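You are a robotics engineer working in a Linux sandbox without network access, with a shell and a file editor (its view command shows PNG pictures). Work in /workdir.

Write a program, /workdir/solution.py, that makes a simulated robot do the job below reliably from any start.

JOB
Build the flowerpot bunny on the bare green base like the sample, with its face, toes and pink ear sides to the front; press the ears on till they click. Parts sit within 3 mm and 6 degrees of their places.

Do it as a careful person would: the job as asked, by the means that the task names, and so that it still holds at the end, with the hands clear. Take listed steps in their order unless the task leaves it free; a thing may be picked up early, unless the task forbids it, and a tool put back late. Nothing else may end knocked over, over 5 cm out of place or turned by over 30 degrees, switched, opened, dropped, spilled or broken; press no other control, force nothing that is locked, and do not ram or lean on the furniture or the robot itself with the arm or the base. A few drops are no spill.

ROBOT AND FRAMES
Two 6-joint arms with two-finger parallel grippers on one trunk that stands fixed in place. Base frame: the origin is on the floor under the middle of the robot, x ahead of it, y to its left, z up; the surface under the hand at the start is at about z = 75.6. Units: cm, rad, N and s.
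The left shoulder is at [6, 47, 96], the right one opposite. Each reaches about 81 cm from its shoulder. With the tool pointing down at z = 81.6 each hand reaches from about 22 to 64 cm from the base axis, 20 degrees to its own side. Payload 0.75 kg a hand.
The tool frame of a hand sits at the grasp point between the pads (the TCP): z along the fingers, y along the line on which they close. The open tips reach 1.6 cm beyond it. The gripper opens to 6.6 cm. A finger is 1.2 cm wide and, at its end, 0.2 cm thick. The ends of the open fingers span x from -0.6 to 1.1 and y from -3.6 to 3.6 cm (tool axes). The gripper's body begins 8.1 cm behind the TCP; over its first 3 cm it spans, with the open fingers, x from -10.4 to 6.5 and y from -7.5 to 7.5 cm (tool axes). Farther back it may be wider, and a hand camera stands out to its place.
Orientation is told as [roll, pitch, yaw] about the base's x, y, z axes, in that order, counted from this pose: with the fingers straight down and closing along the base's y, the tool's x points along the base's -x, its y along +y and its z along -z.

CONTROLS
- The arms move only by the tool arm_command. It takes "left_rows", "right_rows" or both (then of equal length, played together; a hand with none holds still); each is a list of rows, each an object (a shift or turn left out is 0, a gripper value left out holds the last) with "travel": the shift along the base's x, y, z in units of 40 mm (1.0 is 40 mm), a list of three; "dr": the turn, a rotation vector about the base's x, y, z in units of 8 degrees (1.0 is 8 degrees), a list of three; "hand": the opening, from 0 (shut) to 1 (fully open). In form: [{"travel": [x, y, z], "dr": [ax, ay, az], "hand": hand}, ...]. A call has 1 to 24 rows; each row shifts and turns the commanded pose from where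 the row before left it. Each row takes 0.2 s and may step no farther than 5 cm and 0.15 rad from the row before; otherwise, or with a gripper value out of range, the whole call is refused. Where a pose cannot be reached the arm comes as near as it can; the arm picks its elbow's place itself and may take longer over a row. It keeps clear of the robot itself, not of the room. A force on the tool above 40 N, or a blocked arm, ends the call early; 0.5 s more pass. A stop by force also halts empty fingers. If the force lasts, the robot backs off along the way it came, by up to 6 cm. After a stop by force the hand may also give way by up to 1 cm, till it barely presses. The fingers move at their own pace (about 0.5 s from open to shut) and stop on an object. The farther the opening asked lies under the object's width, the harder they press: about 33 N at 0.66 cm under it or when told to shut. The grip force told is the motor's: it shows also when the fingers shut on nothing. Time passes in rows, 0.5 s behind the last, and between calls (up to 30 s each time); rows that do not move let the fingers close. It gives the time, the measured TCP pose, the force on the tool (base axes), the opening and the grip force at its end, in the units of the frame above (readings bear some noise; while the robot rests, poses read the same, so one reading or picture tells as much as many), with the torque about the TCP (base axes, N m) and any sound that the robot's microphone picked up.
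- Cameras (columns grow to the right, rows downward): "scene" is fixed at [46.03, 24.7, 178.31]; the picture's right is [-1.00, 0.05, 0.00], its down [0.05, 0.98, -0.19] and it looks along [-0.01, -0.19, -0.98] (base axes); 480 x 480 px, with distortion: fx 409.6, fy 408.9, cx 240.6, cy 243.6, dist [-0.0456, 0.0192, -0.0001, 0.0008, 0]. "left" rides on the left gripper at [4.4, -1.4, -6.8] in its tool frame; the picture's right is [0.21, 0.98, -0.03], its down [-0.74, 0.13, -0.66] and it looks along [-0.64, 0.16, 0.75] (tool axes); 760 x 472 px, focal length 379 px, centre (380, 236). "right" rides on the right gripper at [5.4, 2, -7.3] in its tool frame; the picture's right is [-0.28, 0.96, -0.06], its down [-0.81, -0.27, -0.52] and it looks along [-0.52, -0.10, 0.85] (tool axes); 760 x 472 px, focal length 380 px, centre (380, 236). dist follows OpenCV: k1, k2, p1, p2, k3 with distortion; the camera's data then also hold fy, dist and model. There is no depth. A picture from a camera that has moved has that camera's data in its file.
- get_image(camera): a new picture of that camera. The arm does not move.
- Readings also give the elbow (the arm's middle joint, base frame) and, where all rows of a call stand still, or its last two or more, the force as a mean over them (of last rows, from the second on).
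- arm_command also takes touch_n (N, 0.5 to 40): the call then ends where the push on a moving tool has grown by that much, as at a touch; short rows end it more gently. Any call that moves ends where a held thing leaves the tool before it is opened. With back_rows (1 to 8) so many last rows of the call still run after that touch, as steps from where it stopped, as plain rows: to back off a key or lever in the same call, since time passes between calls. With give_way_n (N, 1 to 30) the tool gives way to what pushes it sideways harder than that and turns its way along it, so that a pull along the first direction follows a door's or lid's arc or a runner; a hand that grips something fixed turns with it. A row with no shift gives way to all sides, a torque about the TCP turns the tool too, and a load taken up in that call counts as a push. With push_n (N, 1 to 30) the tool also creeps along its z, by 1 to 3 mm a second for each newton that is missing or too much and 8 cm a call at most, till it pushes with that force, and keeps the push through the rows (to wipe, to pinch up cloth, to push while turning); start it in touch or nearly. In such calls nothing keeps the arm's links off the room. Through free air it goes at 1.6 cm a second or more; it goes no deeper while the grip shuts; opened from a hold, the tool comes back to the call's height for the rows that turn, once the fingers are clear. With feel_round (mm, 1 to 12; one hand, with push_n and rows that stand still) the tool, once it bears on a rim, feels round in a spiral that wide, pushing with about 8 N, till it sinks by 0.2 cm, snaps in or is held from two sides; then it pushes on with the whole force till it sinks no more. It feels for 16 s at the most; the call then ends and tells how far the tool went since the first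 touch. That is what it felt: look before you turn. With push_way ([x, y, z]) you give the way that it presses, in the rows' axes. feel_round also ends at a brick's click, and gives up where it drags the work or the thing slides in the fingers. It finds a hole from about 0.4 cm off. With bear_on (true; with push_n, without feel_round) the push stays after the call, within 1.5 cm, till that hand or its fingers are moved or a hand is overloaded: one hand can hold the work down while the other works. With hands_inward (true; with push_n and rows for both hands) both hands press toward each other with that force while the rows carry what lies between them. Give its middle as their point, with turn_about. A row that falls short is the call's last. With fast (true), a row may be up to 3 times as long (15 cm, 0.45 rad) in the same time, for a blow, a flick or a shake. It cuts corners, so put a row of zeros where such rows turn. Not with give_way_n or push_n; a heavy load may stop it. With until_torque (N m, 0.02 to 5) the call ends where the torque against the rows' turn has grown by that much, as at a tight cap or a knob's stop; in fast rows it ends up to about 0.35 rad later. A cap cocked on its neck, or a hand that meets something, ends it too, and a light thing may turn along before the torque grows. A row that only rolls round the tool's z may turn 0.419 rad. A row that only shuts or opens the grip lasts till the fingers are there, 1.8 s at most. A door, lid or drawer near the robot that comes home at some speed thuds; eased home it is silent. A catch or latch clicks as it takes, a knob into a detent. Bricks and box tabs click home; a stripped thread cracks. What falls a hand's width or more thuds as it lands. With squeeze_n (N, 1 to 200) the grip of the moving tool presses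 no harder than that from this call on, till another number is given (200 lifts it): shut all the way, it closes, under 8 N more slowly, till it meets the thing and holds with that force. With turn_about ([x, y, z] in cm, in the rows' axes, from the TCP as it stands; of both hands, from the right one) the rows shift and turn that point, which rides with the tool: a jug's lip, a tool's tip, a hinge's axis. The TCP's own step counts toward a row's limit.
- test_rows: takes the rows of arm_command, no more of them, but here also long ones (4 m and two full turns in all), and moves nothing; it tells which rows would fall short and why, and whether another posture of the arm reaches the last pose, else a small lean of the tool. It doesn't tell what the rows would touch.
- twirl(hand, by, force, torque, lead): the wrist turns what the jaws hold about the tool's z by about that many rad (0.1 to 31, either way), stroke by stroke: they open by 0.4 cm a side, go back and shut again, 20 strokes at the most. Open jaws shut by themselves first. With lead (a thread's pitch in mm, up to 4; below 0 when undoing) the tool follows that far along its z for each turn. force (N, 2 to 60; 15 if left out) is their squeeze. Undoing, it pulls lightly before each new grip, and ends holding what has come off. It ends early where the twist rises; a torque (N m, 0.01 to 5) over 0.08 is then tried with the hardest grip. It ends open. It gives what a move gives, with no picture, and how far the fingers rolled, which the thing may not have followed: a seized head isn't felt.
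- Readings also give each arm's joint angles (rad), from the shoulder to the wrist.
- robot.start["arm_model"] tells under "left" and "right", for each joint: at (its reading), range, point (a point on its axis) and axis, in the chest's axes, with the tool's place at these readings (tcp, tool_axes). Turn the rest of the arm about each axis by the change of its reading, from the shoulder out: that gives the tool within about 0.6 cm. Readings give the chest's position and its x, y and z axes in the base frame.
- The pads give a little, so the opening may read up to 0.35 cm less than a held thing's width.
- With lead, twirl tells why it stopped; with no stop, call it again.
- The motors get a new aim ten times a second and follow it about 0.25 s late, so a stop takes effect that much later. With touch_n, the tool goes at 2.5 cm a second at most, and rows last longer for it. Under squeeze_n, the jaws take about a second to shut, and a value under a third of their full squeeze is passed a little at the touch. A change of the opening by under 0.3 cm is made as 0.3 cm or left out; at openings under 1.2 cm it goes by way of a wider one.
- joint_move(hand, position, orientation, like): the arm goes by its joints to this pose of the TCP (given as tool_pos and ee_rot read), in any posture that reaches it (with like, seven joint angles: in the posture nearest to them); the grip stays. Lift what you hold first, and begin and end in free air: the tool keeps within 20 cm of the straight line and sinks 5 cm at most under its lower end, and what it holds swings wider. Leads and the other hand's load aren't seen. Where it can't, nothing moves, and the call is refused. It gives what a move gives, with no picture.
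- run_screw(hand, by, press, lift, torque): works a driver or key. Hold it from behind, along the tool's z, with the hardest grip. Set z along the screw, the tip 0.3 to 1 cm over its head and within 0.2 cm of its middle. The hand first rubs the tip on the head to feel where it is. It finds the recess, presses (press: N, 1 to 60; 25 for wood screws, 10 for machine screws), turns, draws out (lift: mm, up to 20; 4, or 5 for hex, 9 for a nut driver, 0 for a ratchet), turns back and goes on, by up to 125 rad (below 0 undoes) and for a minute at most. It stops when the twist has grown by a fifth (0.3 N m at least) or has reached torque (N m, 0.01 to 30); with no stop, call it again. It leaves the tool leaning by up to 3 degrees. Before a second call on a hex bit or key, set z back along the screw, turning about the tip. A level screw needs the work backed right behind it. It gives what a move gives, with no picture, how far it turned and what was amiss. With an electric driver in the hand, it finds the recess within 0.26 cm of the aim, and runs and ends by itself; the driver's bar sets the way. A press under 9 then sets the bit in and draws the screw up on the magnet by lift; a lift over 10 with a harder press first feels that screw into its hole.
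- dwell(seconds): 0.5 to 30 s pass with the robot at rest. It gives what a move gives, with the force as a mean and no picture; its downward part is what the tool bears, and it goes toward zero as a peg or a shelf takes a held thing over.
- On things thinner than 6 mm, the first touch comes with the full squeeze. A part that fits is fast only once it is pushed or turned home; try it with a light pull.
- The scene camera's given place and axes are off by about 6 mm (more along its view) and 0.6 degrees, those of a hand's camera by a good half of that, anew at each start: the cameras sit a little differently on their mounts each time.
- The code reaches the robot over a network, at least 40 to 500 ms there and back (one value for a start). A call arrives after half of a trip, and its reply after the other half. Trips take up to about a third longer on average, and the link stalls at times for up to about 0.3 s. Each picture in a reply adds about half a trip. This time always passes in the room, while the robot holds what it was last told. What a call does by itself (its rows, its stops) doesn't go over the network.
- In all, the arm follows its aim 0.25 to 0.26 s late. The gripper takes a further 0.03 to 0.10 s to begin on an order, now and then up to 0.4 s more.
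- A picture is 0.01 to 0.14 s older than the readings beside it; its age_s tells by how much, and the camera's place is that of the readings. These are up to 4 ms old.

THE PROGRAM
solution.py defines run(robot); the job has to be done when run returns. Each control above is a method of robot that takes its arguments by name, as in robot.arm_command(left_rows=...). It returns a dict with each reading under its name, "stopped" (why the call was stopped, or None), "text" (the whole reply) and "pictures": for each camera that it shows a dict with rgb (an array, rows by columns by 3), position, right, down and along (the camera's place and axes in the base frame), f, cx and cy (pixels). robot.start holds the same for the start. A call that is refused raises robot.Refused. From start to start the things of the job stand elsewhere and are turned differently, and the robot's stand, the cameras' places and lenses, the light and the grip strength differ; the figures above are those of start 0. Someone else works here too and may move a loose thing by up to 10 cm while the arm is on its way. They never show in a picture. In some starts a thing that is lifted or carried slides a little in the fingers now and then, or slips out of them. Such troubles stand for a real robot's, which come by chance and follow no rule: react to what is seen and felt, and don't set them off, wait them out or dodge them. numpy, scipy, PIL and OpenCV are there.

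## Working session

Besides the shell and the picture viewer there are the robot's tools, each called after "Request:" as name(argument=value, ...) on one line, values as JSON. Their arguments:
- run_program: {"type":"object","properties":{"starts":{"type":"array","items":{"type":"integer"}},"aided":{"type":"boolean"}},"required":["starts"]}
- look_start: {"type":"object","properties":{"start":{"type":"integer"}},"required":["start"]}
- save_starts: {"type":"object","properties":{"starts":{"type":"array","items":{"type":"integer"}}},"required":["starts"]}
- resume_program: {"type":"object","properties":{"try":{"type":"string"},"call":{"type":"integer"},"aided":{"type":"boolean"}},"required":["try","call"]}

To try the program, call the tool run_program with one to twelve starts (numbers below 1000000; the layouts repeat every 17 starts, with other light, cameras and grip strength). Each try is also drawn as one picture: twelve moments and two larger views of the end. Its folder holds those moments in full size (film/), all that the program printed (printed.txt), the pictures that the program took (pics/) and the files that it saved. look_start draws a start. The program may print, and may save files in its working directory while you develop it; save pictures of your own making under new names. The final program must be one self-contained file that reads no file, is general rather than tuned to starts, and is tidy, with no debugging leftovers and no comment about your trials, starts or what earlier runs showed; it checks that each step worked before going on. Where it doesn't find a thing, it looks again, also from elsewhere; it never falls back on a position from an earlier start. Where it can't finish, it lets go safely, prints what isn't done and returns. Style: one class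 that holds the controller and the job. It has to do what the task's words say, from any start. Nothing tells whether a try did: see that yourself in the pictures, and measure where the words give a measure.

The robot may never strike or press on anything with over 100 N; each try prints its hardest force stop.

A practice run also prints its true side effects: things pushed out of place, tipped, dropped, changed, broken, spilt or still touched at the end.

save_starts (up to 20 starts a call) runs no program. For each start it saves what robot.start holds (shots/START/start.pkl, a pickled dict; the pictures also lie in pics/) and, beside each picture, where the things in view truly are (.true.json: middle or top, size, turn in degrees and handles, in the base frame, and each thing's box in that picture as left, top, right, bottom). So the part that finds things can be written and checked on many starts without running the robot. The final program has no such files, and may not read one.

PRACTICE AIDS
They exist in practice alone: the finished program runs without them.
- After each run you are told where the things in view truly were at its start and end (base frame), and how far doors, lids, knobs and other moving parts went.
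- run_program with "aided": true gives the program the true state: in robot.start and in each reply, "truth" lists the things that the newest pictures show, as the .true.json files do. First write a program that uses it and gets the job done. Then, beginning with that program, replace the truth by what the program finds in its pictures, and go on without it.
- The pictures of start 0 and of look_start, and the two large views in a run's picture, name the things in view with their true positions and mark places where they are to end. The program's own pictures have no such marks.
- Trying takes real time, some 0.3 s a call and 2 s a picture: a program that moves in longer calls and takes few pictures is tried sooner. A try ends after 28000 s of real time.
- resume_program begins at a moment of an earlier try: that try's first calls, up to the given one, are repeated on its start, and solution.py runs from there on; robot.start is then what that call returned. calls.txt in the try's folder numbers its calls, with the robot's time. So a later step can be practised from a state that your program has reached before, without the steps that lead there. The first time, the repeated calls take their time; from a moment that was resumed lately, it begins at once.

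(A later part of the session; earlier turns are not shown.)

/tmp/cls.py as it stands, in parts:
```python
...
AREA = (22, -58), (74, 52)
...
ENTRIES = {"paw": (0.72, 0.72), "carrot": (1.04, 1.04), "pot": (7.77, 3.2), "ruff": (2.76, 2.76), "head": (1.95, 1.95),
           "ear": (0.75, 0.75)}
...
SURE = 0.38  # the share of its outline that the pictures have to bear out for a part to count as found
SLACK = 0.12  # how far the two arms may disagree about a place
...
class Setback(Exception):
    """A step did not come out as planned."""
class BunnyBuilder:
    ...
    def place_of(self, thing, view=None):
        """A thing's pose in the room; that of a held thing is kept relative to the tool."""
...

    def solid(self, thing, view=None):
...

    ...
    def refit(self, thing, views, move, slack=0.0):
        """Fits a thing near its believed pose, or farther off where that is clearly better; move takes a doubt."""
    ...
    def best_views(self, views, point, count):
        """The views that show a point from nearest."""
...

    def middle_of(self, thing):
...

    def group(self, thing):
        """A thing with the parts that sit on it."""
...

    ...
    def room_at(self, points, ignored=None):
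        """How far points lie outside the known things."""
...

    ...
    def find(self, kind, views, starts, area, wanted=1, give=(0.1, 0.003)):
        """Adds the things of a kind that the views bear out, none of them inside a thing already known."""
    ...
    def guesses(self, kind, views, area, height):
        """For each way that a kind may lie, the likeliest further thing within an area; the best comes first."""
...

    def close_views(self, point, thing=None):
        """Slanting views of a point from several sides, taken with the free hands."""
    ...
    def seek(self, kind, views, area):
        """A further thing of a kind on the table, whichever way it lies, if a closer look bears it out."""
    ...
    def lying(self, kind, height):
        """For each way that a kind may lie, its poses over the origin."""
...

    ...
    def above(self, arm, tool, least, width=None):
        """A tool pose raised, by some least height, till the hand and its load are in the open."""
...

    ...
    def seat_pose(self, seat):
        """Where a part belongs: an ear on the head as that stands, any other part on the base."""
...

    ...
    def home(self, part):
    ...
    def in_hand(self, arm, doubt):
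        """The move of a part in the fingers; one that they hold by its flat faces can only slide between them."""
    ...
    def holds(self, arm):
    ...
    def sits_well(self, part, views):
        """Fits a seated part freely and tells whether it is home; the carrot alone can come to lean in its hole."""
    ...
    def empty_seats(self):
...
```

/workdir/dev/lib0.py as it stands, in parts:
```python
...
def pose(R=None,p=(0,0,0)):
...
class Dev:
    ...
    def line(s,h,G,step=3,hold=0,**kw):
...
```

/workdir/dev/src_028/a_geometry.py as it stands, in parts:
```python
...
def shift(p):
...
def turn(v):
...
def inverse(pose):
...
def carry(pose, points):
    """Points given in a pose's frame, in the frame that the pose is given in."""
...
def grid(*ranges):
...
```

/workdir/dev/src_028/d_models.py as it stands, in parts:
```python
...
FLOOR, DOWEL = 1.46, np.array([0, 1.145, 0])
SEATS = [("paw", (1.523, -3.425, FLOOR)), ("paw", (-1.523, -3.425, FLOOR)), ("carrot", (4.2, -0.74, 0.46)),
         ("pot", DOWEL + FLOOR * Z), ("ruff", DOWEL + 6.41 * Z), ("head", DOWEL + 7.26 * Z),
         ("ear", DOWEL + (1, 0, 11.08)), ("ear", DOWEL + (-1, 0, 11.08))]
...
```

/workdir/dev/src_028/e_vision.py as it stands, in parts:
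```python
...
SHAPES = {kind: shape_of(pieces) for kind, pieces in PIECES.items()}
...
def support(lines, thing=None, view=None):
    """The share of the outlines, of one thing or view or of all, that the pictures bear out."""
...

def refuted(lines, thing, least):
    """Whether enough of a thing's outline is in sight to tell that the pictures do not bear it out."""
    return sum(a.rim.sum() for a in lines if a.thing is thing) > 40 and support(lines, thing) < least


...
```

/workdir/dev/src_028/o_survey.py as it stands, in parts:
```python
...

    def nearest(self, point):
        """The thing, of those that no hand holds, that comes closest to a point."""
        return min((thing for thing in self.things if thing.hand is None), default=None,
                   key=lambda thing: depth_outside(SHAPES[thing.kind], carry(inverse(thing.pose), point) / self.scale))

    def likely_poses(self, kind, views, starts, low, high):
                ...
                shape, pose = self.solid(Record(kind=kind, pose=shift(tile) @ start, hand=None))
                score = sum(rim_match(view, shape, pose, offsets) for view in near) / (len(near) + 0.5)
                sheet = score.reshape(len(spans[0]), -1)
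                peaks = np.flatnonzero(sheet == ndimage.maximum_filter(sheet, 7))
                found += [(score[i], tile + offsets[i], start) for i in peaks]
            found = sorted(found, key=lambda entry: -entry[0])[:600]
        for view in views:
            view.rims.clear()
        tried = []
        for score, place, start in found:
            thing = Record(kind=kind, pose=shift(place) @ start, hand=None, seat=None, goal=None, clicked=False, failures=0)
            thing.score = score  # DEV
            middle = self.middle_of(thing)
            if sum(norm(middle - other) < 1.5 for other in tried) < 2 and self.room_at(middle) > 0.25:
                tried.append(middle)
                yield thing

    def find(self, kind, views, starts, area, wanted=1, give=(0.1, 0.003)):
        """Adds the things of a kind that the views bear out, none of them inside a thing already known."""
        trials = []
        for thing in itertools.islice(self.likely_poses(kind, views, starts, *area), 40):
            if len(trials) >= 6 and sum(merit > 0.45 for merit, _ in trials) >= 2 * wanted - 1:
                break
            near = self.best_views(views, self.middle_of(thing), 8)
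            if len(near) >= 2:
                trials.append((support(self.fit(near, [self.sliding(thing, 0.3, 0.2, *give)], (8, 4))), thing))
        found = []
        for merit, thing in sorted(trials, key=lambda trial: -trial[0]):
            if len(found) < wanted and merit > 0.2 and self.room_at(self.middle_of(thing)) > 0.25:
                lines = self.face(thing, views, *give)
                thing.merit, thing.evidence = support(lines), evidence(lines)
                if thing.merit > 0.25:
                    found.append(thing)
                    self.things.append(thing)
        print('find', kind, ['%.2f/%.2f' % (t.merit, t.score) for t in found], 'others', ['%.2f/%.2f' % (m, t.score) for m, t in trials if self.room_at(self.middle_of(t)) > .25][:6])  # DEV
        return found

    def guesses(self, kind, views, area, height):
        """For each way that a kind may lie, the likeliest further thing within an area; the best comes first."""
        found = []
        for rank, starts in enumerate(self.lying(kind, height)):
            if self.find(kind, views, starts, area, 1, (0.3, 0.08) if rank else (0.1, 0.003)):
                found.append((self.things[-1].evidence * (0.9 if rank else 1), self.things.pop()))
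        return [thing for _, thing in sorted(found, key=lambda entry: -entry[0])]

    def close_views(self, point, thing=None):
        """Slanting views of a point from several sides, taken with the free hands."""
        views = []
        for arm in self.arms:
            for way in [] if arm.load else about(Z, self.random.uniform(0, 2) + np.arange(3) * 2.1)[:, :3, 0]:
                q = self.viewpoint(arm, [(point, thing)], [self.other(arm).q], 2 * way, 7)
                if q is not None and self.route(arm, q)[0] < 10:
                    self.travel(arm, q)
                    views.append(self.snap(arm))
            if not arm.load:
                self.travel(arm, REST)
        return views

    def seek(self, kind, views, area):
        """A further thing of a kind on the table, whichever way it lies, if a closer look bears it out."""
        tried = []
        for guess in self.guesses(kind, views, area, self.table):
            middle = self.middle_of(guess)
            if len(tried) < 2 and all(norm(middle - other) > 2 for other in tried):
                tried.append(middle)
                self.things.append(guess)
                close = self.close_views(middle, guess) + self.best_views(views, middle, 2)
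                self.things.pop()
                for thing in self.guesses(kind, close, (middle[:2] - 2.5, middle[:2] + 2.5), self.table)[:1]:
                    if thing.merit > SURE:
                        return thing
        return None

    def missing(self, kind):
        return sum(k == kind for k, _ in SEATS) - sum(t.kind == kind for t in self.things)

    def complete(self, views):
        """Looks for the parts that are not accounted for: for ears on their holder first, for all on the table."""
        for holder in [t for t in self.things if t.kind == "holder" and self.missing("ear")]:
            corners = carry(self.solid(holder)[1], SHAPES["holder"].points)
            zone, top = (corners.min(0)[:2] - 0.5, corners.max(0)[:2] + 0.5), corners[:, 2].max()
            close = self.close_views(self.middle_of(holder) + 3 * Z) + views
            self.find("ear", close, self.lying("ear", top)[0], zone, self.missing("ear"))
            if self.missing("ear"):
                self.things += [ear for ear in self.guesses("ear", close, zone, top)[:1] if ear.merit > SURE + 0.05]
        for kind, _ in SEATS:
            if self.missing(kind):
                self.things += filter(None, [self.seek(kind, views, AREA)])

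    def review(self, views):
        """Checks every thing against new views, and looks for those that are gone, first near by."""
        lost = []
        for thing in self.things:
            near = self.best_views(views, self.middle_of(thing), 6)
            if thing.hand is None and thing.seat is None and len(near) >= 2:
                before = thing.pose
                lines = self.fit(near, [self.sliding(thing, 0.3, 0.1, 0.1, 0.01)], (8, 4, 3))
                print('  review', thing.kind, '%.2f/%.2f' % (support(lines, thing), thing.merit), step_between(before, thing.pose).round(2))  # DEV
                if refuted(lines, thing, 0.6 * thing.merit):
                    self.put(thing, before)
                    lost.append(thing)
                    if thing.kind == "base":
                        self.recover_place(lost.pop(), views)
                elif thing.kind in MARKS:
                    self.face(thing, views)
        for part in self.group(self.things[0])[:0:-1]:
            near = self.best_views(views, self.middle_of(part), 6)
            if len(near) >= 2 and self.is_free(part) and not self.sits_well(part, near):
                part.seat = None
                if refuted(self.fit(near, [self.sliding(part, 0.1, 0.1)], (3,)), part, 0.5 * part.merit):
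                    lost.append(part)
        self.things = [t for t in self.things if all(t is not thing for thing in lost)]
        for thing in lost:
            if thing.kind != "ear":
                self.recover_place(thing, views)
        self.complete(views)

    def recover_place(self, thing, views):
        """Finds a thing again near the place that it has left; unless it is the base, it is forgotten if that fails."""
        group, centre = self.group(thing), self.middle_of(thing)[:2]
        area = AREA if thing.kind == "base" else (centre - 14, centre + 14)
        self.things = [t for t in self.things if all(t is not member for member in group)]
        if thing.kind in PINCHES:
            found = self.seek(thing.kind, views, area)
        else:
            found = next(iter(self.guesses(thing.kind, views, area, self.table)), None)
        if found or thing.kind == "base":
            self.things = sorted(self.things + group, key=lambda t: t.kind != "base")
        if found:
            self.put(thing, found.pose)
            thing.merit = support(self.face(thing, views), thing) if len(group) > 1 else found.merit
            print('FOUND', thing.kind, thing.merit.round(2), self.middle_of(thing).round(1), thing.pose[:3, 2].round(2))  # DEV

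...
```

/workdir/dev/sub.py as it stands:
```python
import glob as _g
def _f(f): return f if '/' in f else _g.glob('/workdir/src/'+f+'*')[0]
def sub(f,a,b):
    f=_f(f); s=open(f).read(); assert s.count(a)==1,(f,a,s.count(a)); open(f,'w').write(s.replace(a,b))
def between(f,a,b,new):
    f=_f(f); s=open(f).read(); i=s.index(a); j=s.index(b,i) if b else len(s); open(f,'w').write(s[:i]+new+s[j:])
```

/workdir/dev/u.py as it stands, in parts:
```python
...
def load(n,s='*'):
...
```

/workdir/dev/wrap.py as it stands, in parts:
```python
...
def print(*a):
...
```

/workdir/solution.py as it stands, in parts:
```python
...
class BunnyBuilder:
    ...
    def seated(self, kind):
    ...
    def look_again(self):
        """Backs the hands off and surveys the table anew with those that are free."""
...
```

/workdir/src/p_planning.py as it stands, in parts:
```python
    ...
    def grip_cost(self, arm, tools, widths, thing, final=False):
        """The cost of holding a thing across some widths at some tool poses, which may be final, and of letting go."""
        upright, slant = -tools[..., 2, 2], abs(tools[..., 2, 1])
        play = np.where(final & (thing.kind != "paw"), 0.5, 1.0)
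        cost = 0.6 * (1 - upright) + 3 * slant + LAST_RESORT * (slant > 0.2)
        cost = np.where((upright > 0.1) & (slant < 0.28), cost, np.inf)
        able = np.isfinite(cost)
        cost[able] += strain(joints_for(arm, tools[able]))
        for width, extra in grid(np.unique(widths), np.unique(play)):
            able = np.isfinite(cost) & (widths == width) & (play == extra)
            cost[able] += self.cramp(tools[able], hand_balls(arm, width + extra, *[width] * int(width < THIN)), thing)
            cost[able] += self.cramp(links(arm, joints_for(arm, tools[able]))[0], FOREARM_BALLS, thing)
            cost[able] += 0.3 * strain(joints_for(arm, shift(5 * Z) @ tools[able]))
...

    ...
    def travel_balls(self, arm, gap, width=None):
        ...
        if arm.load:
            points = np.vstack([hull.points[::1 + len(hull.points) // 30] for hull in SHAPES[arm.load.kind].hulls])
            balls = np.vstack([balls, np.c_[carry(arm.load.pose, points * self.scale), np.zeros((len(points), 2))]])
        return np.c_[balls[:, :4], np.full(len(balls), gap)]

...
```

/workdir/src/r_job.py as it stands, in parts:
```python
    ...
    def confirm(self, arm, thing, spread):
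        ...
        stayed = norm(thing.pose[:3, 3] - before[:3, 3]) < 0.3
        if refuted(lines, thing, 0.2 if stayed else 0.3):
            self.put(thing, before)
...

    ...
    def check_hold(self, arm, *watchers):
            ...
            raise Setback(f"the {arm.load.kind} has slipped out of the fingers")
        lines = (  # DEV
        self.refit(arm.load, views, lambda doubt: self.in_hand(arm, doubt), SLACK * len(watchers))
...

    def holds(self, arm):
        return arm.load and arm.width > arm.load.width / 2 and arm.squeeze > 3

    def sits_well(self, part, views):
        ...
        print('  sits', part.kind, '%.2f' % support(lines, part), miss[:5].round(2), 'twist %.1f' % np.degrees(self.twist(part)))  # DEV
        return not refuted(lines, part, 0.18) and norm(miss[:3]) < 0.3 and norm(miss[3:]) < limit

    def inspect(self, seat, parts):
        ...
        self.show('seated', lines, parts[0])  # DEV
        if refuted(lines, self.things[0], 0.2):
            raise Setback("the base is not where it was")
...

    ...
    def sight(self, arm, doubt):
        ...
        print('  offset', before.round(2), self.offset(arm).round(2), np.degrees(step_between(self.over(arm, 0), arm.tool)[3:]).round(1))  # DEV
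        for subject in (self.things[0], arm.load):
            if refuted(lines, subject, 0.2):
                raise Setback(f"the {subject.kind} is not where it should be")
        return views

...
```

```bash
cd /workdir && cp -r src dev/src_028b && cat > /tmp/e9.py <<'EOF'
exec(open('/workdir/dev/sub.py').read())
sub('p_','play = np.where(final & (thing.kind != "paw"), 0.5, 1.0)','play = np.where(final, 0.5, 1.0)')
sub('p_','''            points = np.vstack([hull.points[::1 + len(hull.points) // 30] for hull in SHAPES[arm.load.kind].hulls])
''','''            points = np.vstack([0 * X] + [thinned(hull.points) for hull in SHAPES[arm.load.kind].hulls])
''')
sub('e_','''def refuted(lines, thing, least):
    """Whether enough of a thing's outline is in sight to tell that the pictures do not bear it out."""
    return sum(a.rim.sum() for a in lines if a.thing is thing) > 40 and support(lines, thing) < least
''','''def refuted(lines, things, least):
    """Whether enough of the outlines of some things is in sight to tell that the pictures do not bear them out."""
    lines = [line for line in lines if any(line.thing is thing for thing in things)]
    return sum(line.rim.sum() for line in lines) > 40 and support(lines) < least
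''')
sub('o_','refuted(lines, thing, 0.6 * thing.merit)','refuted(lines, [thing], 0.6 * thing.merit)')
sub('o_','(3,)), part, 0.5 * part.merit)','(3,)), [part], 0.5 * part.merit)')
sub('r_','refuted(lines, thing, 0.2 if stayed else 0.3)','refuted(lines, self.group(thing), 0.2 if stayed else 0.3)')
sub('r_','refuted(lines, part, 0.18)','refuted(lines, [part], 0.18)')
sub('r_','refuted(lines, self.things[0], 0.2)','refuted(lines, self.group(self.things[0]), 0.2)')
sub('r_','''        for subject in (self.things[0], arm.load):
            if refuted(lines, subject, 0.2):
                raise Setback(f"the {subject.kind} is not where it should be")
''','''        for subjects in (self.group(self.things[0]), [arm.load]):
            if refuted(lines, subjects, 0.2):
                raise Setback(f"the {subjects[0].kind} is not where it should be")
''')
between('r_','''        lines = (  # DEV''','''    def holds(''','''        believed, trials = self.place_of(arm.load), []
        for sink, handicap in ((0, 0), (1.5, 0.15), (3, 0.15)):
            arm.load.pose = inverse(arm.tool) @ shift(-sink * Z) @ believed
            lines = self.refit(arm.load, views, lambda doubt: self.in_hand(arm, doubt), SLACK * len(watchers))
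            self.show('held', lines, arm.load)  # DEV
            trials.append((support(lines) - handicap, arm.load.pose))
            if not refuted(lines, [arm.load], 0.2 + handicap):
                break
        arm.load.pose = max(trials, key=lambda trial: trial[0])[1]
        return views

''')
sub('o_','''    def nearest(self, point):''','''    def stands_apart(self, thing):
        """Whether the core of a further thing lies outside the known ones, but for a peg that may run through it."""
        rind = carry(self.solid(thing)[1], thinned(SHAPES[thing.kind].hulls[0].points))
        return np.median(self.room_at((rind + self.middle_of(thing)) / 2)) > 0.25

    def nearest(self, point):''')
sub('o_','< 2 and self.room_at(middle) > 0.25:','< 2 and self.stands_apart(thing):')
sub('o_','merit > 0.2 and self.room_at(self.middle_of(thing)) > 0.25:','merit > 0.2 and self.stands_apart(thing):')
between('o_','''    def guesses(''','''    def close_views''','''    def guesses(self, kind, views, area, height, level=True):
        """For each way that a kind may lie, the likeliest further thing within an area; the best comes first."""
        found = []
        for rank, starts in enumerate(self.lying(kind, height)):
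            if self.find(kind, views, starts, area, 1, (0.1, 0.003) if level and not rank else (0.3, 0.08)):
                found.append((self.things[-1].evidence * (0.9 if rank else 1), self.things.pop()))
        return [thing for _, thing in sorted(found, key=lambda entry: -entry[0])]

''')
sub('o_','''    def missing(self, kind):''','''    def seek_on_base(self, seat, views):
        """Looks for a part that may have fallen onto the base, onto its peg or right into its seat."""
        kind, place, plate = SEATS[seat][0], self.seat_pose(seat)[:3, 3], carry(self.things[0].pose, FLOOR * Z)
        close, found = self.close_views(place + 2 * Z) + self.best_views(views, place, 2), []
        for point, span in ((plate, 6), (place, 1), (place + 0.9 * ENTRIES[kind][1] * Z, 1)):
            found += self.guesses(kind, close, (point[:2] - span, point[:2] + span), point[2], level=False)
        part = max(found, key=lambda thing: thing.evidence, default=None)
        if part and part.merit > SURE:
            self.things.append(part)
            part.seat = part.goal = seat
            if not self.sits_well(part, close):
                part.seat = None
            print('ON BASE', kind, part.seat, part.merit.round(2), self.middle_of(part).round(1), part.pose[:3, 2].round(2))  # DEV

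    def missing(self, kind):''')
sub('o_','''        """Looks for the parts that are not accounted for: for ears on their holder first, for all on the table."""''','''        """Looks for the parts that are not accounted for: on the ears' holder, on the table and on the base."""''')
sub('o_','''        for kind, _ in SEATS:
            if self.missing(kind):
                self.things += filter(None, [self.seek(kind, views, AREA)])
''','''        for seat in self.empty_seats():
            kind = SEATS[seat][0]
            if self.missing(kind):
                self.things += filter(None, [self.seek(kind, views, AREA)])
            if self.missing(kind) and seat == self.empty_seats()[0]:
                self.seek_on_base(seat, views)
''')
EOF
python3 /tmp/e9.py; grep -n "def grid" -A6 src/a_geometry.py; grep -n "1 + len(" src/*.py; for s in 145 155 156 164; do echo == $s; grep -v "^  " runs/028_start$s/out.txt | cut -c1-150 | grep -v "^find\|^jaws" | grep -A3 DROP | tail -8; done
```

```text
84:def grid(*ranges):
85-    return np.stack(np.meshgrid(*ranges, indexing="ij"), -1).reshape(-1, len(ranges))
86-
87-
88-# ---------------------------------------------------------------- the arms
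89-
90-SIDES = {"left": 1, "right": -1}
src/n_seeing.py:90:                some = slice(None, None, 1 + len(design) // 900)
src/p_planning.py:75:        batches = 1 + len(poses) * len(grips) // 2000
== 145
DROP pot 9
Setback: the left arm was held up: let go for a test
CHECKPOINT 226 t 385.7
CHECKPOINT 316 t 585.4
== 155
Setback: the left arm was held up: let go for a test
CHECKPOINT 216 t 414.0
FOUND head 0.81 [59.4 22.8 78.7] [0. 0. 1.]
--
DROP pot 8
Setback: the left arm was held up: let go for a test
CHECKPOINT 364 t 763.4
CHECKPOINT 427 t 881.3
== 156
Setback: the right arm was held up: let go for a test
CHECKPOINT 239 t 457.6
CHECKPOINT 266 t 509.4
--
DROP pot 4
Setback: the right arm was held up: let go for a test
CHECKPOINT 342 t 672.4
CHECKPOINT 433 t 920.8
== 164
DROP pot 10
Setback: the left arm was held up: let go for a test
CHECKPOINT 201 t 411.2
CHECKPOINT 295 t 647.7
```

```bash
cd /workdir && grep -n "thinned\|seek_on_base\|stands_apart\|refuted(" src/*.py | cut -c1-170
```

```text
src/e_vision.py:169:def refuted(lines, things, least):
src/o_survey.py:76:    def stands_apart(self, thing):
src/o_survey.py:78:        rind = carry(self.solid(thing)[1], thinned(SHAPES[thing.kind].hulls[0].points))
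src/o_survey.py:113:            if sum(norm(middle - other) < 1.5 for other in tried) < 2 and self.stands_apart(thing):
src/o_survey.py:128:            if len(found) < wanted and merit > 0.2 and self.stands_apart(thing):
src/o_survey.py:173:    def seek_on_base(self, seat, views):
src/o_survey.py:204:                self.seek_on_base(seat, views)
src/o_survey.py:215:                if refuted(lines, [thing], 0.6 * thing.merit):
src/o_survey.py:226:                if refuted(self.fit(near, [self.sliding(part, 0.1, 0.1)], (3,)), [part], 0.5 * part.merit):
src/p_planning.py:128:            points = np.vstack([0 * X] + [thinned(hull.points) for hull in SHAPES[arm.load.kind].hulls])
src/r_job.py:49:        if refuted(lines, self.group(thing), 0.2 if stayed else 0.3):
src/r_job.py:74:            if not refuted(lines, [arm.load], 0.2 + handicap):
src/r_job.py:89:        return not refuted(lines, [part], 0.18) and norm(miss[:3]) < 0.3 and norm(miss[3:]) < limit
src/r_job.py:96:        if refuted(lines, self.group(self.things[0]), 0.2):
src/r_job.py:197:            if refuted(lines, subjects, 0.2):
```

```bash
cd /workdir && python3 - <<'EOF'
exec(open('/workdir/dev/sub.py').read())
sub('a_','''.reshape(-1, len(ranges))

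''','''.reshape(-1, len(ranges))


def thinned(points):
    return points[::1 + len(points) // 30]

''')
EOF
cat > dev/unsure.py <<'EOF'

_work=BunnyBuilder.work; _step=BunnyBuilder.step
def _work2(b):
    try: b.look_again()
    except Setback as s: print('Setback:',s)
    _work(b)
def _step2(b):
    if b.seated('ruff'): return True
    return _step(b)
BunnyBuilder.work=_work2; BunnyBuilder.step=_step2
EOF
EXTRA=dev/unsure.py python3 dev/mk.py 28 145 226 28 155 364 28 156 342 28 164 201 && ls -la solution.py
```

```text
-rw-r--r-- 1 agent agent 347987 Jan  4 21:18 solution.py
```

Request:
resume_program(try="028_start164", call=201, aided=true)

```text
start 164: the program ran to its end; ended at 1241 s after 346 calls; force stops 0; side effects: none; picture: runs/029_start164/film.png
truly, at the start (base frame, cm): green plaster base middle [50.4, 2.0, 79.9], turned -87.0 degrees; wooden bunny paw middle [38.3, 3.5, 75.8], turned -25.0 degrees; wooden bunny paw middle [55.8, 19.7, 75.8], turned -173.0 degrees; flowered clay pot middle [56.3, 13.3, 77.6], turned -63.0 degrees; blue pleated ruff middle [45.8, 36.5, 75.5], turned 178.0 degrees; wooden bunny head middle [41.9, 20.5, 77.4], turned 87.0 degrees; wooden carrot ornament middle [57.3, -16.7, 75.8], turned -13.0 degrees; wooden bunny ear middle [46.2, -11.5, 79.6], turned -64.0 degrees; wooden bunny ear middle [45.3, -14.6, 79.6], turned -157.0 degrees; drying peg holder middle [44.5, -15.8, 76.2], turned -96.0 degrees; sample flowerpot bunny middle [53.8, -29.4, 84.9], turned -82.0 degrees; rubber stamp middle [63.7, -24.2, 76.4], turned -67.0 degrees; wooden gift tag middle [66.0, -2.6, 75.2], turned 9.0 degrees; ink pad middle [70.1, -11.9, 75.9], turned -129.0 degrees
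truly, at the end (base frame, cm): green plaster base middle [50.6, 2.0, 79.9], turned -88.0 degrees; wooden bunny paw middle [47.0, 3.5, 77.4], turned -88.0 degrees; wooden bunny paw middle [47.1, 0.3, 77.4], turned -89.0 degrees; flowered clay pot middle [51.9, 2.1, 79.2], turned -89.0 degrees; blue pleated ruff middle [51.9, 2.0, 82.3], turned -87.0 degrees; wooden bunny head middle [41.9, 20.5, 77.4], turned 87.0 degrees; wooden carrot ornament middle [50.0, -2.4, 78.7], turned 107.0 degrees; wooden bunny ear middle [46.2, -11.5, 79.6], turned -64.0 degrees; wooden bunny ear middle [45.3, -14.6, 79.6], turned -157.0 degrees; sample flowerpot bunny middle [53.8, -29.4, 84.9], turned -82.0 degrees; rubber stamp middle [63.7, -24.2, 76.4], turned -67.0 degrees; drying peg holder middle [44.5, -15.8, 76.2], turned -96.0 degrees
truly, parts that move: soap pump plunger slides from 0 (shut) to 12 (open) mm: -0 at the start, -0 to -0 on the way, -0 at the end; ink pad lid turns from 0 (shut) to 180 (open) degrees: 180 at the start, 180 to 180 on the way, 180 at the end; top drawer unit drawer slides from 0 (shut) to 455 (open) mm: 0 at the start, 0 to 0 on the way, 0 at the end
Setback: no loose pot is in sight
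Setback: no loose pot is in sight
ON BASE pot None 0.47 [51.6  1.7 82.5] [-0.26 -0.    0.96]
Not done: the head is not in its seat; the ear is not in its seat; the ear is not in its seat
wall 738 cpu 140
```

```bash
cd /workdir && cut -c1-190 runs/029_start164/out.txt | grep -v "travel\|viewpoint\|review" | head -90
```

```text
  released pot 1.4
  released ear 6.59
  sits carrot 0.52 [-0.05 -0.01 -0.1   0.01  0.  ] twist -180.0
  sits paw 0.42 [ 0.02 -0.04  0.03 -0.    0.  ] twist -2.0
  sits paw 0.51 [ 0.04 -0.02  0.01 -0.    0.  ] twist -2.1
find pot [] others ['0.16/0.30', '0.16/0.29', '0.08/0.15', '0.14/0.13', '0.05/0.12', '0.06/0.12']
find pot [] others ['0.15/0.24', '0.17/0.23', '0.09/0.19', '0.11/0.19', '0.10/0.18', '0.09/0.18']
find pot ['0.55/0.34'] others ['0.15/0.21', '0.15/0.21']
find pot [] others []
find pot [] others ['0.07/0.14', '0.09/0.13', '0.08/0.12', '0.07/0.12', '0.07/0.12', '0.07/0.11']
find pot [] others ['0.20/0.15', '0.20/0.15', '0.07/0.12', '0.07/0.12', '0.04/0.11', '0.04/0.11']
find pot [] others ['0.16/0.31', '0.09/0.27', '0.10/0.21', '0.10/0.21', '0.08/0.19', '0.11/0.19']
find pot [] others ['0.16/0.23', '0.18/0.23', '0.19/0.23', '0.19/0.22', '0.09/0.22', '0.10/0.22']
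find pot ['0.55/0.27'] others ['0.13/0.22', '0.13/0.22']
find pot [] others []
find pot [] others ['0.08/0.13', '0.06/0.13', '0.08/0.13', '0.07/0.12', '0.08/0.12', '0.08/0.12']
find pot [] others ['0.21/0.15', '0.21/0.15', '0.12/0.13', '0.11/0.12', '0.09/0.11', '0.08/0.11']
find pot [] others ['0.09/0.18', '0.07/0.17', '0.09/0.17', '0.07/0.13', '0.07/0.13', '0.08/0.13']
find pot [] others ['0.08/0.16', '0.09/0.15', '0.05/0.15', '0.08/0.15', '0.06/0.15', '0.09/0.15']
find pot ['0.34/0.34'] others ['0.05/0.15', '0.06/0.14', '0.06/0.14', '0.07/0.14', '0.09/0.14', '0.05/0.12']
find pot [] others ['0.07/0.13', '0.05/0.10', '0.05/0.09']
find pot [] others ['0.08/0.13', '0.07/0.13', '0.06/0.11', '0.07/0.11', '0.06/0.10']
find pot ['0.34/0.22'] others []
find pot [] others []
find pot [] others ['0.09/0.15', '0.10/0.14', '0.07/0.12']
find pot [] others []
CHECKPOINT 309 t 680.7
Setback: no loose pot is in sight
CHECKPOINT 309 t 680.7
  sits carrot 0.52 [-0.05 -0.03 -0.14  0.01  0.  ] twist -180.0
  sits paw 0.48 [ 0.05 -0.05  0.01  0.    0.01] twist -1.3
  sits paw 0.52 [ 0.03 -0.04 -0.03 -0.    0.01] twist -1.9
find pot [] others ['0.16/0.32', '0.09/0.25', '0.16/0.21', '0.09/0.21', '0.11/0.20', '0.09/0.18']
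find pot [] others ['0.19/0.25', '0.16/0.23', '0.17/0.22', '0.16/0.22', '0.16/0.21', '0.10/0.21']
find pot ['0.53/0.31'] others ['0.15/0.22', '0.14/0.21']
find pot [] others []
find pot [] others ['0.09/0.15', '0.08/0.14', '0.09/0.14', '0.08/0.13', '0.08/0.13', '0.06/0.12']
find pot ['0.31/0.20'] others ['0.10/0.13', '0.09/0.13', '0.05/0.11', '0.06/0.10', '0.07/0.10']
find pot [] others ['0.09/0.17', '0.11/0.14', '0.04/0.14', '0.06/0.13', '0.07/0.13', '0.08/0.12']
find pot [] others ['0.10/0.17', '0.10/0.17', '0.08/0.17', '0.09/0.16', '0.10/0.16', '0.12/0.16']
find pot ['0.35/0.33'] others ['0.06/0.15', '0.07/0.15', '0.05/0.13', '0.05/0.12', '0.07/0.12', '0.04/0.11']
find pot [] others ['0.06/0.13', '0.09/0.13']
find pot [] others ['0.09/0.15', '0.08/0.15', '0.08/0.13', '0.05/0.11', '0.08/0.11']
find pot ['0.35/0.29'] others []
find pot ['0.27/0.26'] others []
find pot [] others ['0.10/0.19', '0.06/0.12']
find pot [] others ['0.13/0.22', '0.12/0.21']
CHECKPOINT 396 t 893.9
Setback: no loose pot is in sight
CHECKPOINT 396 t 893.9
  sits carrot 0.51 [-0.04 -0.02 -0.18  0.01  0.01] twist -180.0
  sits paw 0.46 [ 0.07 -0.04  0.    0.    0.01] twist -0.6
  sits paw 0.47 [ 0.04 -0.03 -0.04 -0.    0.02] twist -1.5
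find pot [] others ['0.16/0.31', '0.10/0.29', '0.11/0.21', '0.15/0.20', '0.12/0.20', '0.10/0.19']
find pot [] others ['0.18/0.25', '0.18/0.23', '0.18/0.23', '0.09/0.22', '0.13/0.22', '0.14/0.22']
find pot ['0.55/0.32'] others ['0.14/0.22', '0.14/0.22']
find pot [] others []
find pot [] others ['0.09/0.14', '0.07/0.13', '0.10/0.13', '0.07/0.12', '0.07/0.12', '0.06/0.11']
find pot ['0.29/0.17'] others ['0.06/0.11', '0.07/0.11', '0.04/0.09', '0.04/0.09', '0.05/0.09', '0.04/0.09']
find pot [] others ['0.07/0.17', '0.07/0.17', '0.08/0.14', '0.07/0.13', '0.10/0.13', '0.06/0.13']
find pot [] others ['0.08/0.15', '0.09/0.15', '0.07/0.15', '0.10/0.15', '0.08/0.14', '0.06/0.14']
find pot ['0.27/0.24'] others ['0.08/0.15', '0.10/0.15', '0.07/0.14', '0.06/0.13', '0.07/0.12', '0.06/0.12']
find pot [] others ['0.07/0.10', '0.05/0.10']
find pot [] others ['0.08/0.13', '0.06/0.13', '0.06/0.12', '0.05/0.11']
find pot ['0.25/0.18'] others []
find pot ['0.47/0.24'] others []
find pot [] others ['0.14/0.19', '0.10/0.17', '0.10/0.14']
find pot [] others ['0.13/0.19', '0.12/0.19', '0.09/0.14']
  sits pot 0.46 [ 0.7   0.    3.08  0.01 -0.26] twist 89.3
ON BASE pot None 0.47 [51.6  1.7 82.5] [-0.26 -0.    0.96]
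CHECKPOINT 482 t 1110.7
PLAN 3 pot right 3.02
  485 confirm pot support [0.62] all 0.62 moved [-0.2  -0.11  0.1 ] [-0.6  1.1 -0. ]
  front 0 0
  creep 1 0.08
  488 confirm pot support [0.38] all 0.38 moved [-0.02  0.01 -0.06] [-0.3  0.8 -0. ]
  front 0 0
  creep 1 0.1
  at [-0.08 -0.01 -0.  ]
  width 5.67 5.77971660638604
  493 held pot support [0.29] all 0.29 moved [-0.27 -0.03  0.22] [ 0.2 -1.7 -0.4]
  495 confirm base support [0.57] all 0.62 moved [ 0.08  0.12 -0.03] [ 0.2  0.2 -0.4]
  front 0 0
  497 held pot support [0.31] all 0.31 moved [-0.01 -0.01  0.01] [ 0.  -0.   0.1]
  creep 1 0.02
  500 held pot support [0.3, 0.43] all 0.35 moved [ 0. -0. -0.] [ 0.1 -0.   0.3]
  500 sight pot support [0.3, 0.42] all 0.49 moved [-0.01  0.   -0.01] [ 0.1 -0.   0.2]
  offset [-0.   -0.    9.62] [-0.04  0.09  9.79] [-0.1  0.1 -0.5]
  front 0 0
  creep 1 0.1
```

View /workdir/runs/029_start164/film.png

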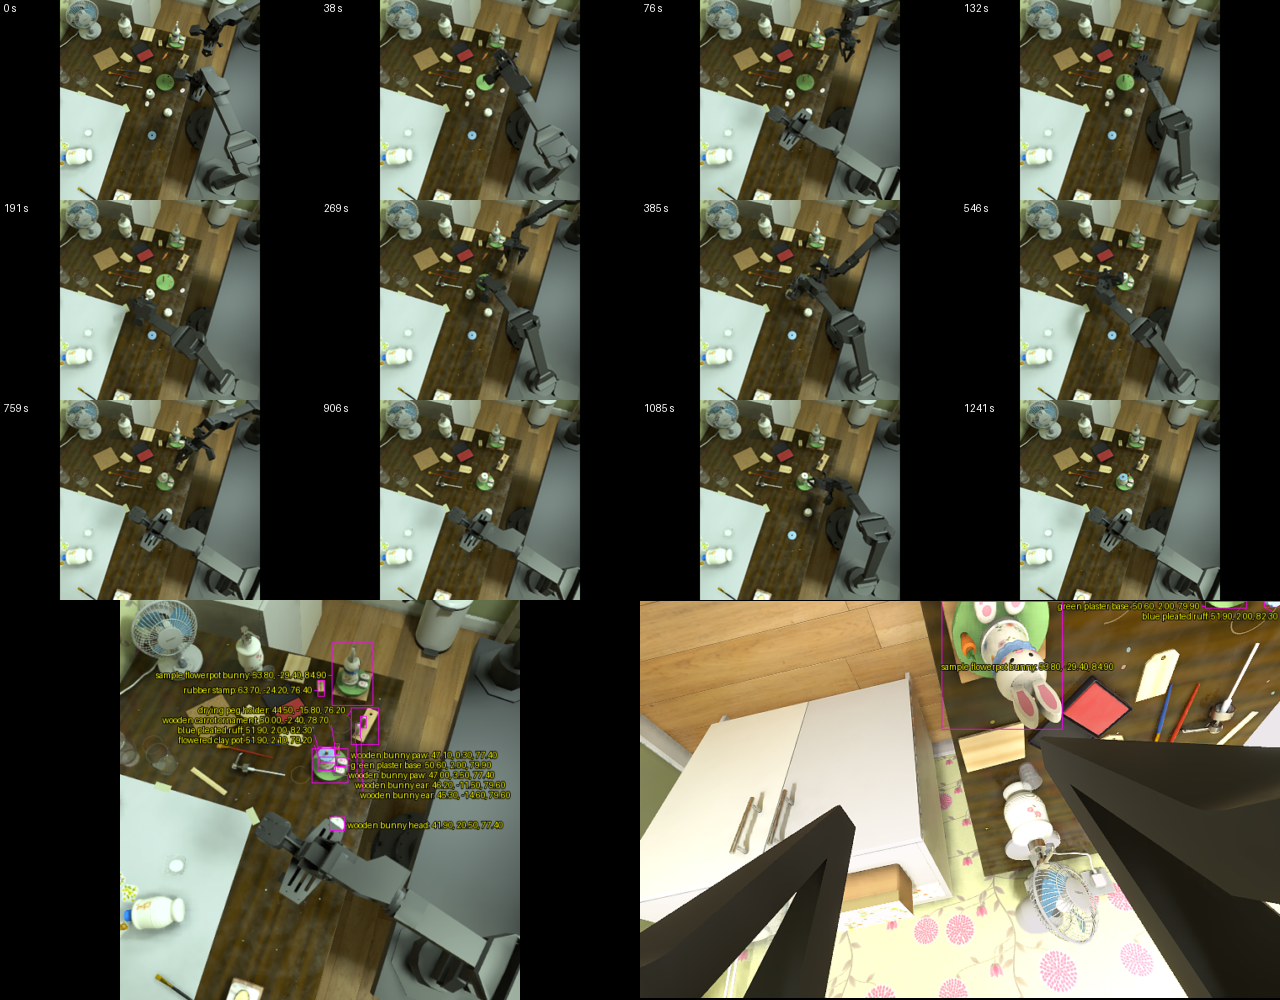

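```bash
cd /workdir && cat > /tmp/e10.py <<'EOF'
exec(open('/workdir/dev/sub.py').read())
between('o_','''        rind = carry(''','''    def nearest''','''        corners = carry(self.solid(thing)[1], thinned(SHAPES[thing.kind].points))
        room = self.room_at(0.7 * corners + 0.3 * self.middle_of(thing))
        return np.median(room) > 0.15 and room.min() > -0.45

''')
between('o_','''    def guesses(''','''                found.append((self.things[-1]''','''    def guesses(self, kind, views, ways, area):
        """For each of some ways that a kind may lie, the likeliest further thing in an area; the best comes first."""
        found = []
        for rank, starts in enumerate(ways):
            if self.find(kind, views, starts, area, 1, (0.3, 0.08) if rank else (0.1, 0.003)):
''')
sub('o_','''        tried = []
        for guess in self.guesses(kind, views, area, self.table):''','''        tried, ways = [], self.lying(kind, self.table)
        for guess in self.guesses(kind, views, ways, area):''')
sub('o_','self.guesses(kind, close, (middle[:2] - 2.5, middle[:2] + 2.5), self.table)[:1]','self.guesses(kind, close, ways, around(middle, 2.5))[:1]')
between('o_','''        kind, place, plate = SEATS''','''        part = max(found''','''        kind, home, floor = SEATS[seat][0], self.seat_pose(seat), carry(self.things[0].pose, FLOOR * Z)
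        place, (clear, entry) = home[:3, 3], ENTRIES[kind]
        close = self.close_views(place + 2 * Z) + self.best_views(views, place, 2)
        sitting = shift(-place * [1, 1, 0]) @ home
        perched = sitting @ shift(clear * Z) @ turn(grid(*[[0, -0.2, 0.2]] * 2, [0])) @ shift((entry - clear) * Z)
        found = (self.guesses(kind, close, [[sitting], perched], around(place, 0.8))
                 + self.guesses(kind, close, self.lying(kind, floor[2]), around(floor, 6)))
''')
sub('o_','''            self.find("ear", close, self.lying("ear", top)[0], zone, self.missing("ear"))
            if self.missing("ear"):
                self.things += [ear for ear in self.guesses("ear", close, zone, top)[:1] if ear.merit > SURE + 0.05]''','''            self.find("ear", close, ways[0], zone, self.missing("ear"))
            if self.missing("ear"):
                self.things += [ear for ear in self.guesses("ear", close, ways, zone)[:1] if ear.merit > SURE + 0.05]''')
sub('o_','zone, top = (corners.min(0)[:2] - 0.5, corners.max(0)[:2] + 0.5), corners[:, 2].max()','zone, ways = (corners.min(0)[:2] - 0.5, corners.max(0)[:2] + 0.5), self.lying("ear", corners[:, 2].max())')
sub('o_','''        group, centre = self.group(thing), self.middle_of(thing)[:2]
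        area = AREA if thing.kind == "base" else (centre - 14, centre + 14)
''','''        group, area = self.group(thing), AREA if thing.kind == "base" else around(self.middle_of(thing), 14)
''')
sub('o_','self.guesses(thing.kind, views, area, self.table)','self.guesses(thing.kind, views, self.lying(thing.kind, self.table), area)')
sub('a_','''def thinned(points):''','''def around(point, reach):
    """The low and the high corner of a square about a point, as seen from above."""
    return point[:2] - reach, point[:2] + reach


def thinned(points):''')
EOF
python3 /tmp/e10.py; grep -n "guesses(" src/*.py dev/*.py | cut -c1-160;  EXTRA=dev/unsure.py python3 dev/mk.py 28 145 226 28 155 364 28 156 342 28 164 201
```

```text
src/o_survey.py:138:    def guesses(self, kind, views, ways, area):
src/o_survey.py:162:        for guess in self.guesses(kind, views, ways, area):
src/o_survey.py:169:                for thing in self.guesses(kind, close, ways, around(middle, 2.5))[:1]:
src/o_survey.py:181:        found = (self.guesses(kind, close, [[sitting], perched], around(place, 0.8))
src/o_survey.py:182:                 + self.guesses(kind, close, self.lying(kind, floor[2]), around(floor, 6)))
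src/o_survey.py:202:                self.things += [ear for ear in self.guesses("ear", close, ways, zone)[:1] if ear.merit > SURE + 0.05]
src/o_survey.py:245:            found = next(iter(self.guesses(thing.kind, views, self.lying(thing.kind, self.table), area)), None)
```

Request:
resume_program(try="028_start145", call=226, aided=true)

```text
start 145: the program ran to its end; ended at 721 s after 185 calls; force stops 0; side effects: none; picture: runs/030_start145/film.png
truly, at the start (base frame, cm): green plaster base middle [48.0, -4.0, 80.6], turned -89.0 degrees; wooden bunny paw middle [42.1, 21.5, 76.8], turned 105.0 degrees; wooden bunny paw middle [35.6, 14.0, 76.8], turned 114.0 degrees; flowered clay pot middle [55.9, 13.6, 78.5], turned 95.0 degrees; blue pleated ruff middle [48.8, 5.9, 76.5], turned 179.0 degrees; wooden bunny head middle [36.2, 5.1, 78.3], turned 71.0 degrees; wooden carrot ornament middle [36.4, -12.7, 76.7], turned 122.0 degrees; wooden bunny ear middle [47.2, -15.5, 80.3], turned -71.0 degrees; wooden bunny ear middle [46.4, -19.8, 80.3], turned -36.0 degrees; drying peg holder middle [45.7, -20.1, 77.2], turned -95.0 degrees; sample flowerpot bunny middle [53.7, -36.0, 85.3], turned -90.0 degrees; rubber stamp middle [63.1, -31.3, 77.3], turned -89.0 degrees; ink pad middle [64.9, -17.9, 76.9], turned -82.0 degrees; wooden gift tag middle [62.9, -8.9, 76.2], turned 10.0 degrees
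truly, at the end (base frame, cm): green plaster base middle [48.2, -3.8, 80.6], turned -91.0 degrees; wooden bunny paw middle [44.9, -5.2, 78.3], turned -91.0 degrees; wooden bunny paw middle [44.9, -2.3, 78.3], turned -91.0 degrees; flowered clay pot middle [49.3, -3.8, 80.0], turned 120.0 degrees; blue pleated ruff middle [49.3, -3.8, 82.8], turned 137.0 degrees; wooden bunny head middle [36.2, 5.1, 78.3], turned 71.0 degrees; wooden carrot ornament middle [47.4, -7.8, 79.5], turned 78.0 degrees; wooden bunny ear middle [47.2, -15.5, 80.3], turned -71.0 degrees; wooden bunny ear middle [46.4, -19.8, 80.3], turned -36.0 degrees; sample flowerpot bunny middle [53.7, -36.0, 85.3], turned -90.0 degrees; drying peg holder middle [45.7, -20.1, 77.2], turned -95.0 degrees; rubber stamp middle [63.1, -31.3, 77.3], turned -89.0 degrees; wooden plaque middle [72.7, -35.7, 76.5], turned -82.0 degrees; ink pad middle [64.9, -17.9, 76.9], turned -82.0 degrees
truly, parts that move: soap pump plunger slides from 0 (shut) to 12 (open) mm: -0 at the start, -0 to -0 on the way, -0 at the end; ink pad lid turns from 0 (shut) to 180 (open) degrees: 180 at the start, 180 to 180 on the way, 180 at the end
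ON BASE pot None 0.48 [48.5 -0.3 79.3] [-0.69 -0.69 -0.2 ]
Not done: the head is not in its seat; the ear is not in its seat; the ear is not in its seat
wall 344 cpu 69
```

Request:
resume_program(try="028_start155", call=364, aided=true)

```text
start 155: the program ran to its end; ended at 1041 s after 121 calls; force stops 1, the hardest at 40 N; side effects: none; picture: runs/031_start155/film.png
truly, at the start (base frame, cm): green plaster base middle [47.4, 1.7, 81.1], turned -108.0 degrees; wooden bunny paw middle [45.3, 14.2, 77.2], turned -131.0 degrees; wooden bunny paw middle [33.2, -6.7, 77.2], turned 171.0 degrees; flowered clay pot middle [44.9, 22.4, 79.0], turned 62.0 degrees; blue pleated ruff middle [37.8, 10.3, 76.9], turned -15.0 degrees; wooden bunny head middle [54.9, 17.2, 78.8], turned 139.0 degrees; wooden carrot ornament middle [47.4, -9.8, 77.1], turned 172.0 degrees; wooden bunny ear middle [41.9, -8.7, 80.8], turned -3.0 degrees; wooden bunny ear middle [38.8, -14.4, 80.8], turned 91.0 degrees; drying peg holder middle [39.4, -13.1, 77.6], turned -113.0 degrees; sample flowerpot bunny middle [42.4, -28.6, 86.0], turned -103.0 degrees; ink pad middle [54.1, -13.1, 77.3], turned -103.0 degrees; rubber stamp middle [53.2, -27.5, 77.8], turned -92.0 degrees; ink pad lid middle [61.3, -14.7, 76.7], turned to 180.0 degrees (shut 0.0, open 180.0); wooden gift tag middle [61.2, -1.3, 76.6], turned -45.0 degrees; wooden plaque middle [63.4, -31.5, 76.8], turned -140.0 degrees
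truly, at the end (base frame, cm): green plaster base middle [47.5, 1.6, 81.1], turned -107.0 degrees; wooden bunny paw middle [44.7, 4.1, 78.7], turned -107.0 degrees; wooden bunny paw middle [43.7, 1.1, 78.7], turned -107.0 degrees; flowered clay pot middle [48.6, 1.2, 80.5], turned 15.0 degrees; blue pleated ruff middle [48.6, 1.2, 83.5], turned 120.0 degrees; wooden bunny head middle [59.7, 22.9, 78.8], turned 140.0 degrees; wooden carrot ornament middle [45.5, -2.3, 80.0], turned 60.0 degrees; wooden bunny ear middle [41.9, -8.7, 80.8], turned -3.0 degrees; wooden bunny ear middle [38.8, -14.4, 80.8], turned 91.0 degrees; sample flowerpot bunny middle [42.4, -28.6, 86.0], turned -103.0 degrees; rubber stamp middle [53.2, -27.5, 77.8], turned -92.0 degrees; wooden plaque middle [63.4, -31.5, 76.8], turned -140.0 degrees; soap pump plunger middle [79.6, -30.6, 94.5], slid to -0.0 (shut 0.0, open 1.2); soap pump middle [80.4, -30.9, 85.3], turned -113.0 degrees; drying peg holder middle [39.4, -13.1, 77.6], turned -113.0 degrees; ink pad middle [54.1, -13.1, 77.3], turned -103.0 degrees
truly, parts that move: ink pad lid turns from 0 (shut) to 180 (open) degrees: 180 at the start, 180 to 180 on the way, 180 at the end; soap pump plunger slides from 0 (shut) to 12 (open) mm: -0 at the start, -0 to -0 on the way, -0 at the end; top drawer unit drawer slides from 0 (shut) to 455 (open) mm: 0 at the start, 0 to 0 on the way, 0 at the end
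ON BASE pot 3 0.45 [48.2  1.1 80.5] [-0.   -0.01  1.  ]
Not done: the head is not in its seat; the ear is not in its seat; the ear is not in its seat
wall 257 cpu 56
```

Request:
resume_program(try="028_start156", call=342, aided=true)

```text
start 156: the program ran to its end; ended at 3358 s after 1091 calls; force stops 0; side effects: none; picture: runs/032_start156/film.png
truly, at the start (base frame, cm): green plaster base middle [46.1, -5.3, 81.4], turned -79.0 degrees; wooden bunny paw middle [41.8, -16.6, 77.3], turned 36.0 degrees; wooden bunny paw middle [58.1, 21.1, 77.3], turned -42.0 degrees; flowered clay pot middle [42.7, 13.3, 79.2], turned -62.0 degrees; blue pleated ruff middle [45.9, 23.8, 77.1], turned -148.0 degrees; wooden bunny head middle [52.7, 4.6, 79.0], turned -47.0 degrees; wooden carrot ornament middle [49.8, -17.1, 77.3], turned -88.0 degrees; wooden bunny ear middle [35.0, -8.6, 81.1], turned 45.0 degrees; wooden bunny ear middle [35.0, -16.9, 81.1], turned -64.0 degrees; drying peg holder middle [35.1, -14.4, 77.8], turned -97.0 degrees; sample flowerpot bunny middle [45.8, -36.5, 86.4], turned -94.0 degrees
truly, at the end (base frame, cm): green plaster base middle [46.4, -5.5, 81.4], turned -76.0 degrees; wooden bunny paw middle [43.4, -7.9, 78.9], turned -76.0 degrees; wooden bunny paw middle [42.6, -4.8, 78.9], turned -77.0 degrees; flowered clay pot middle [47.5, -5.2, 83.6], turned 21.0 degrees; blue pleated ruff middle [45.9, 23.8, 77.1], turned -148.0 degrees; wooden bunny head middle [52.7, 4.6, 79.0], turned -47.0 degrees; wooden carrot ornament middle [46.7, -9.9, 80.3], turned -165.0 degrees; wooden bunny ear middle [35.0, -8.6, 81.1], turned 45.0 degrees; wooden bunny ear middle [35.0, -16.9, 81.1], turned -64.0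 degrees; sample flowerpot bunny middle [45.8, -36.5, 86.4], turned -94.0 degrees; rubber stamp middle [56.3, -33.3, 77.8], turned -93.0 degrees; soap pump plunger middle [79.1, -37.0, 94.7], slid to -0.0 (shut 0.0, open 1.2); wooden plaque middle [65.0, -40.0, 77.0], turned -94.0 degrees; ink pad middle [60.4, -21.9, 77.4], turned -85.0 degrees; soap pump middle [79.9, -37.3, 85.5], turned -112.0 degrees; measuring cup middle [73.3, -34.6, 78.8], turned -97.0 degrees
truly, parts that move: soap pump plunger slides from 0 (shut) to 12 (open) mm: -0 at the start, -0 to -0 on the way, -0 at the end; ink pad lid turns from 0 (shut) to 180 (open) degrees: 180 at the start, 180 to 180 on the way, 180 at the end; top drawer unit drawer slides from 0 (shut) to 455 (open) mm: 0 at the start, 0 to 0 on the way, 0 at the end
Setback: no loose pot is in sight
Setback: no loose pot is in sight
Setback: no loose pot is in sight
Setback: no loose pot is in sight
FOUND base 0.43 [46.  -5.8 77.7] [-0.01  0.01  1.  ]
Setback: no loose pot is in sight
Setback: no loose pot is in sight
Setback: no loose pot is in sight
Setback: no loose pot is in sight
Setback: no loose pot is in sight
Setback: no loose pot is in sight
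Setback: no loose pot is in sight
Setback: no loose pot is in sight
Setback: no loose pot is in sight
Setback: no loose pot is in sight
Setback: no loose pot is in sight
Not done: the pot is not in its seat; the ruff is not in its seat; the head is not in its seat; the ear is not in its seat; the ear is not in its seat
wall 2220 cpu 527
```

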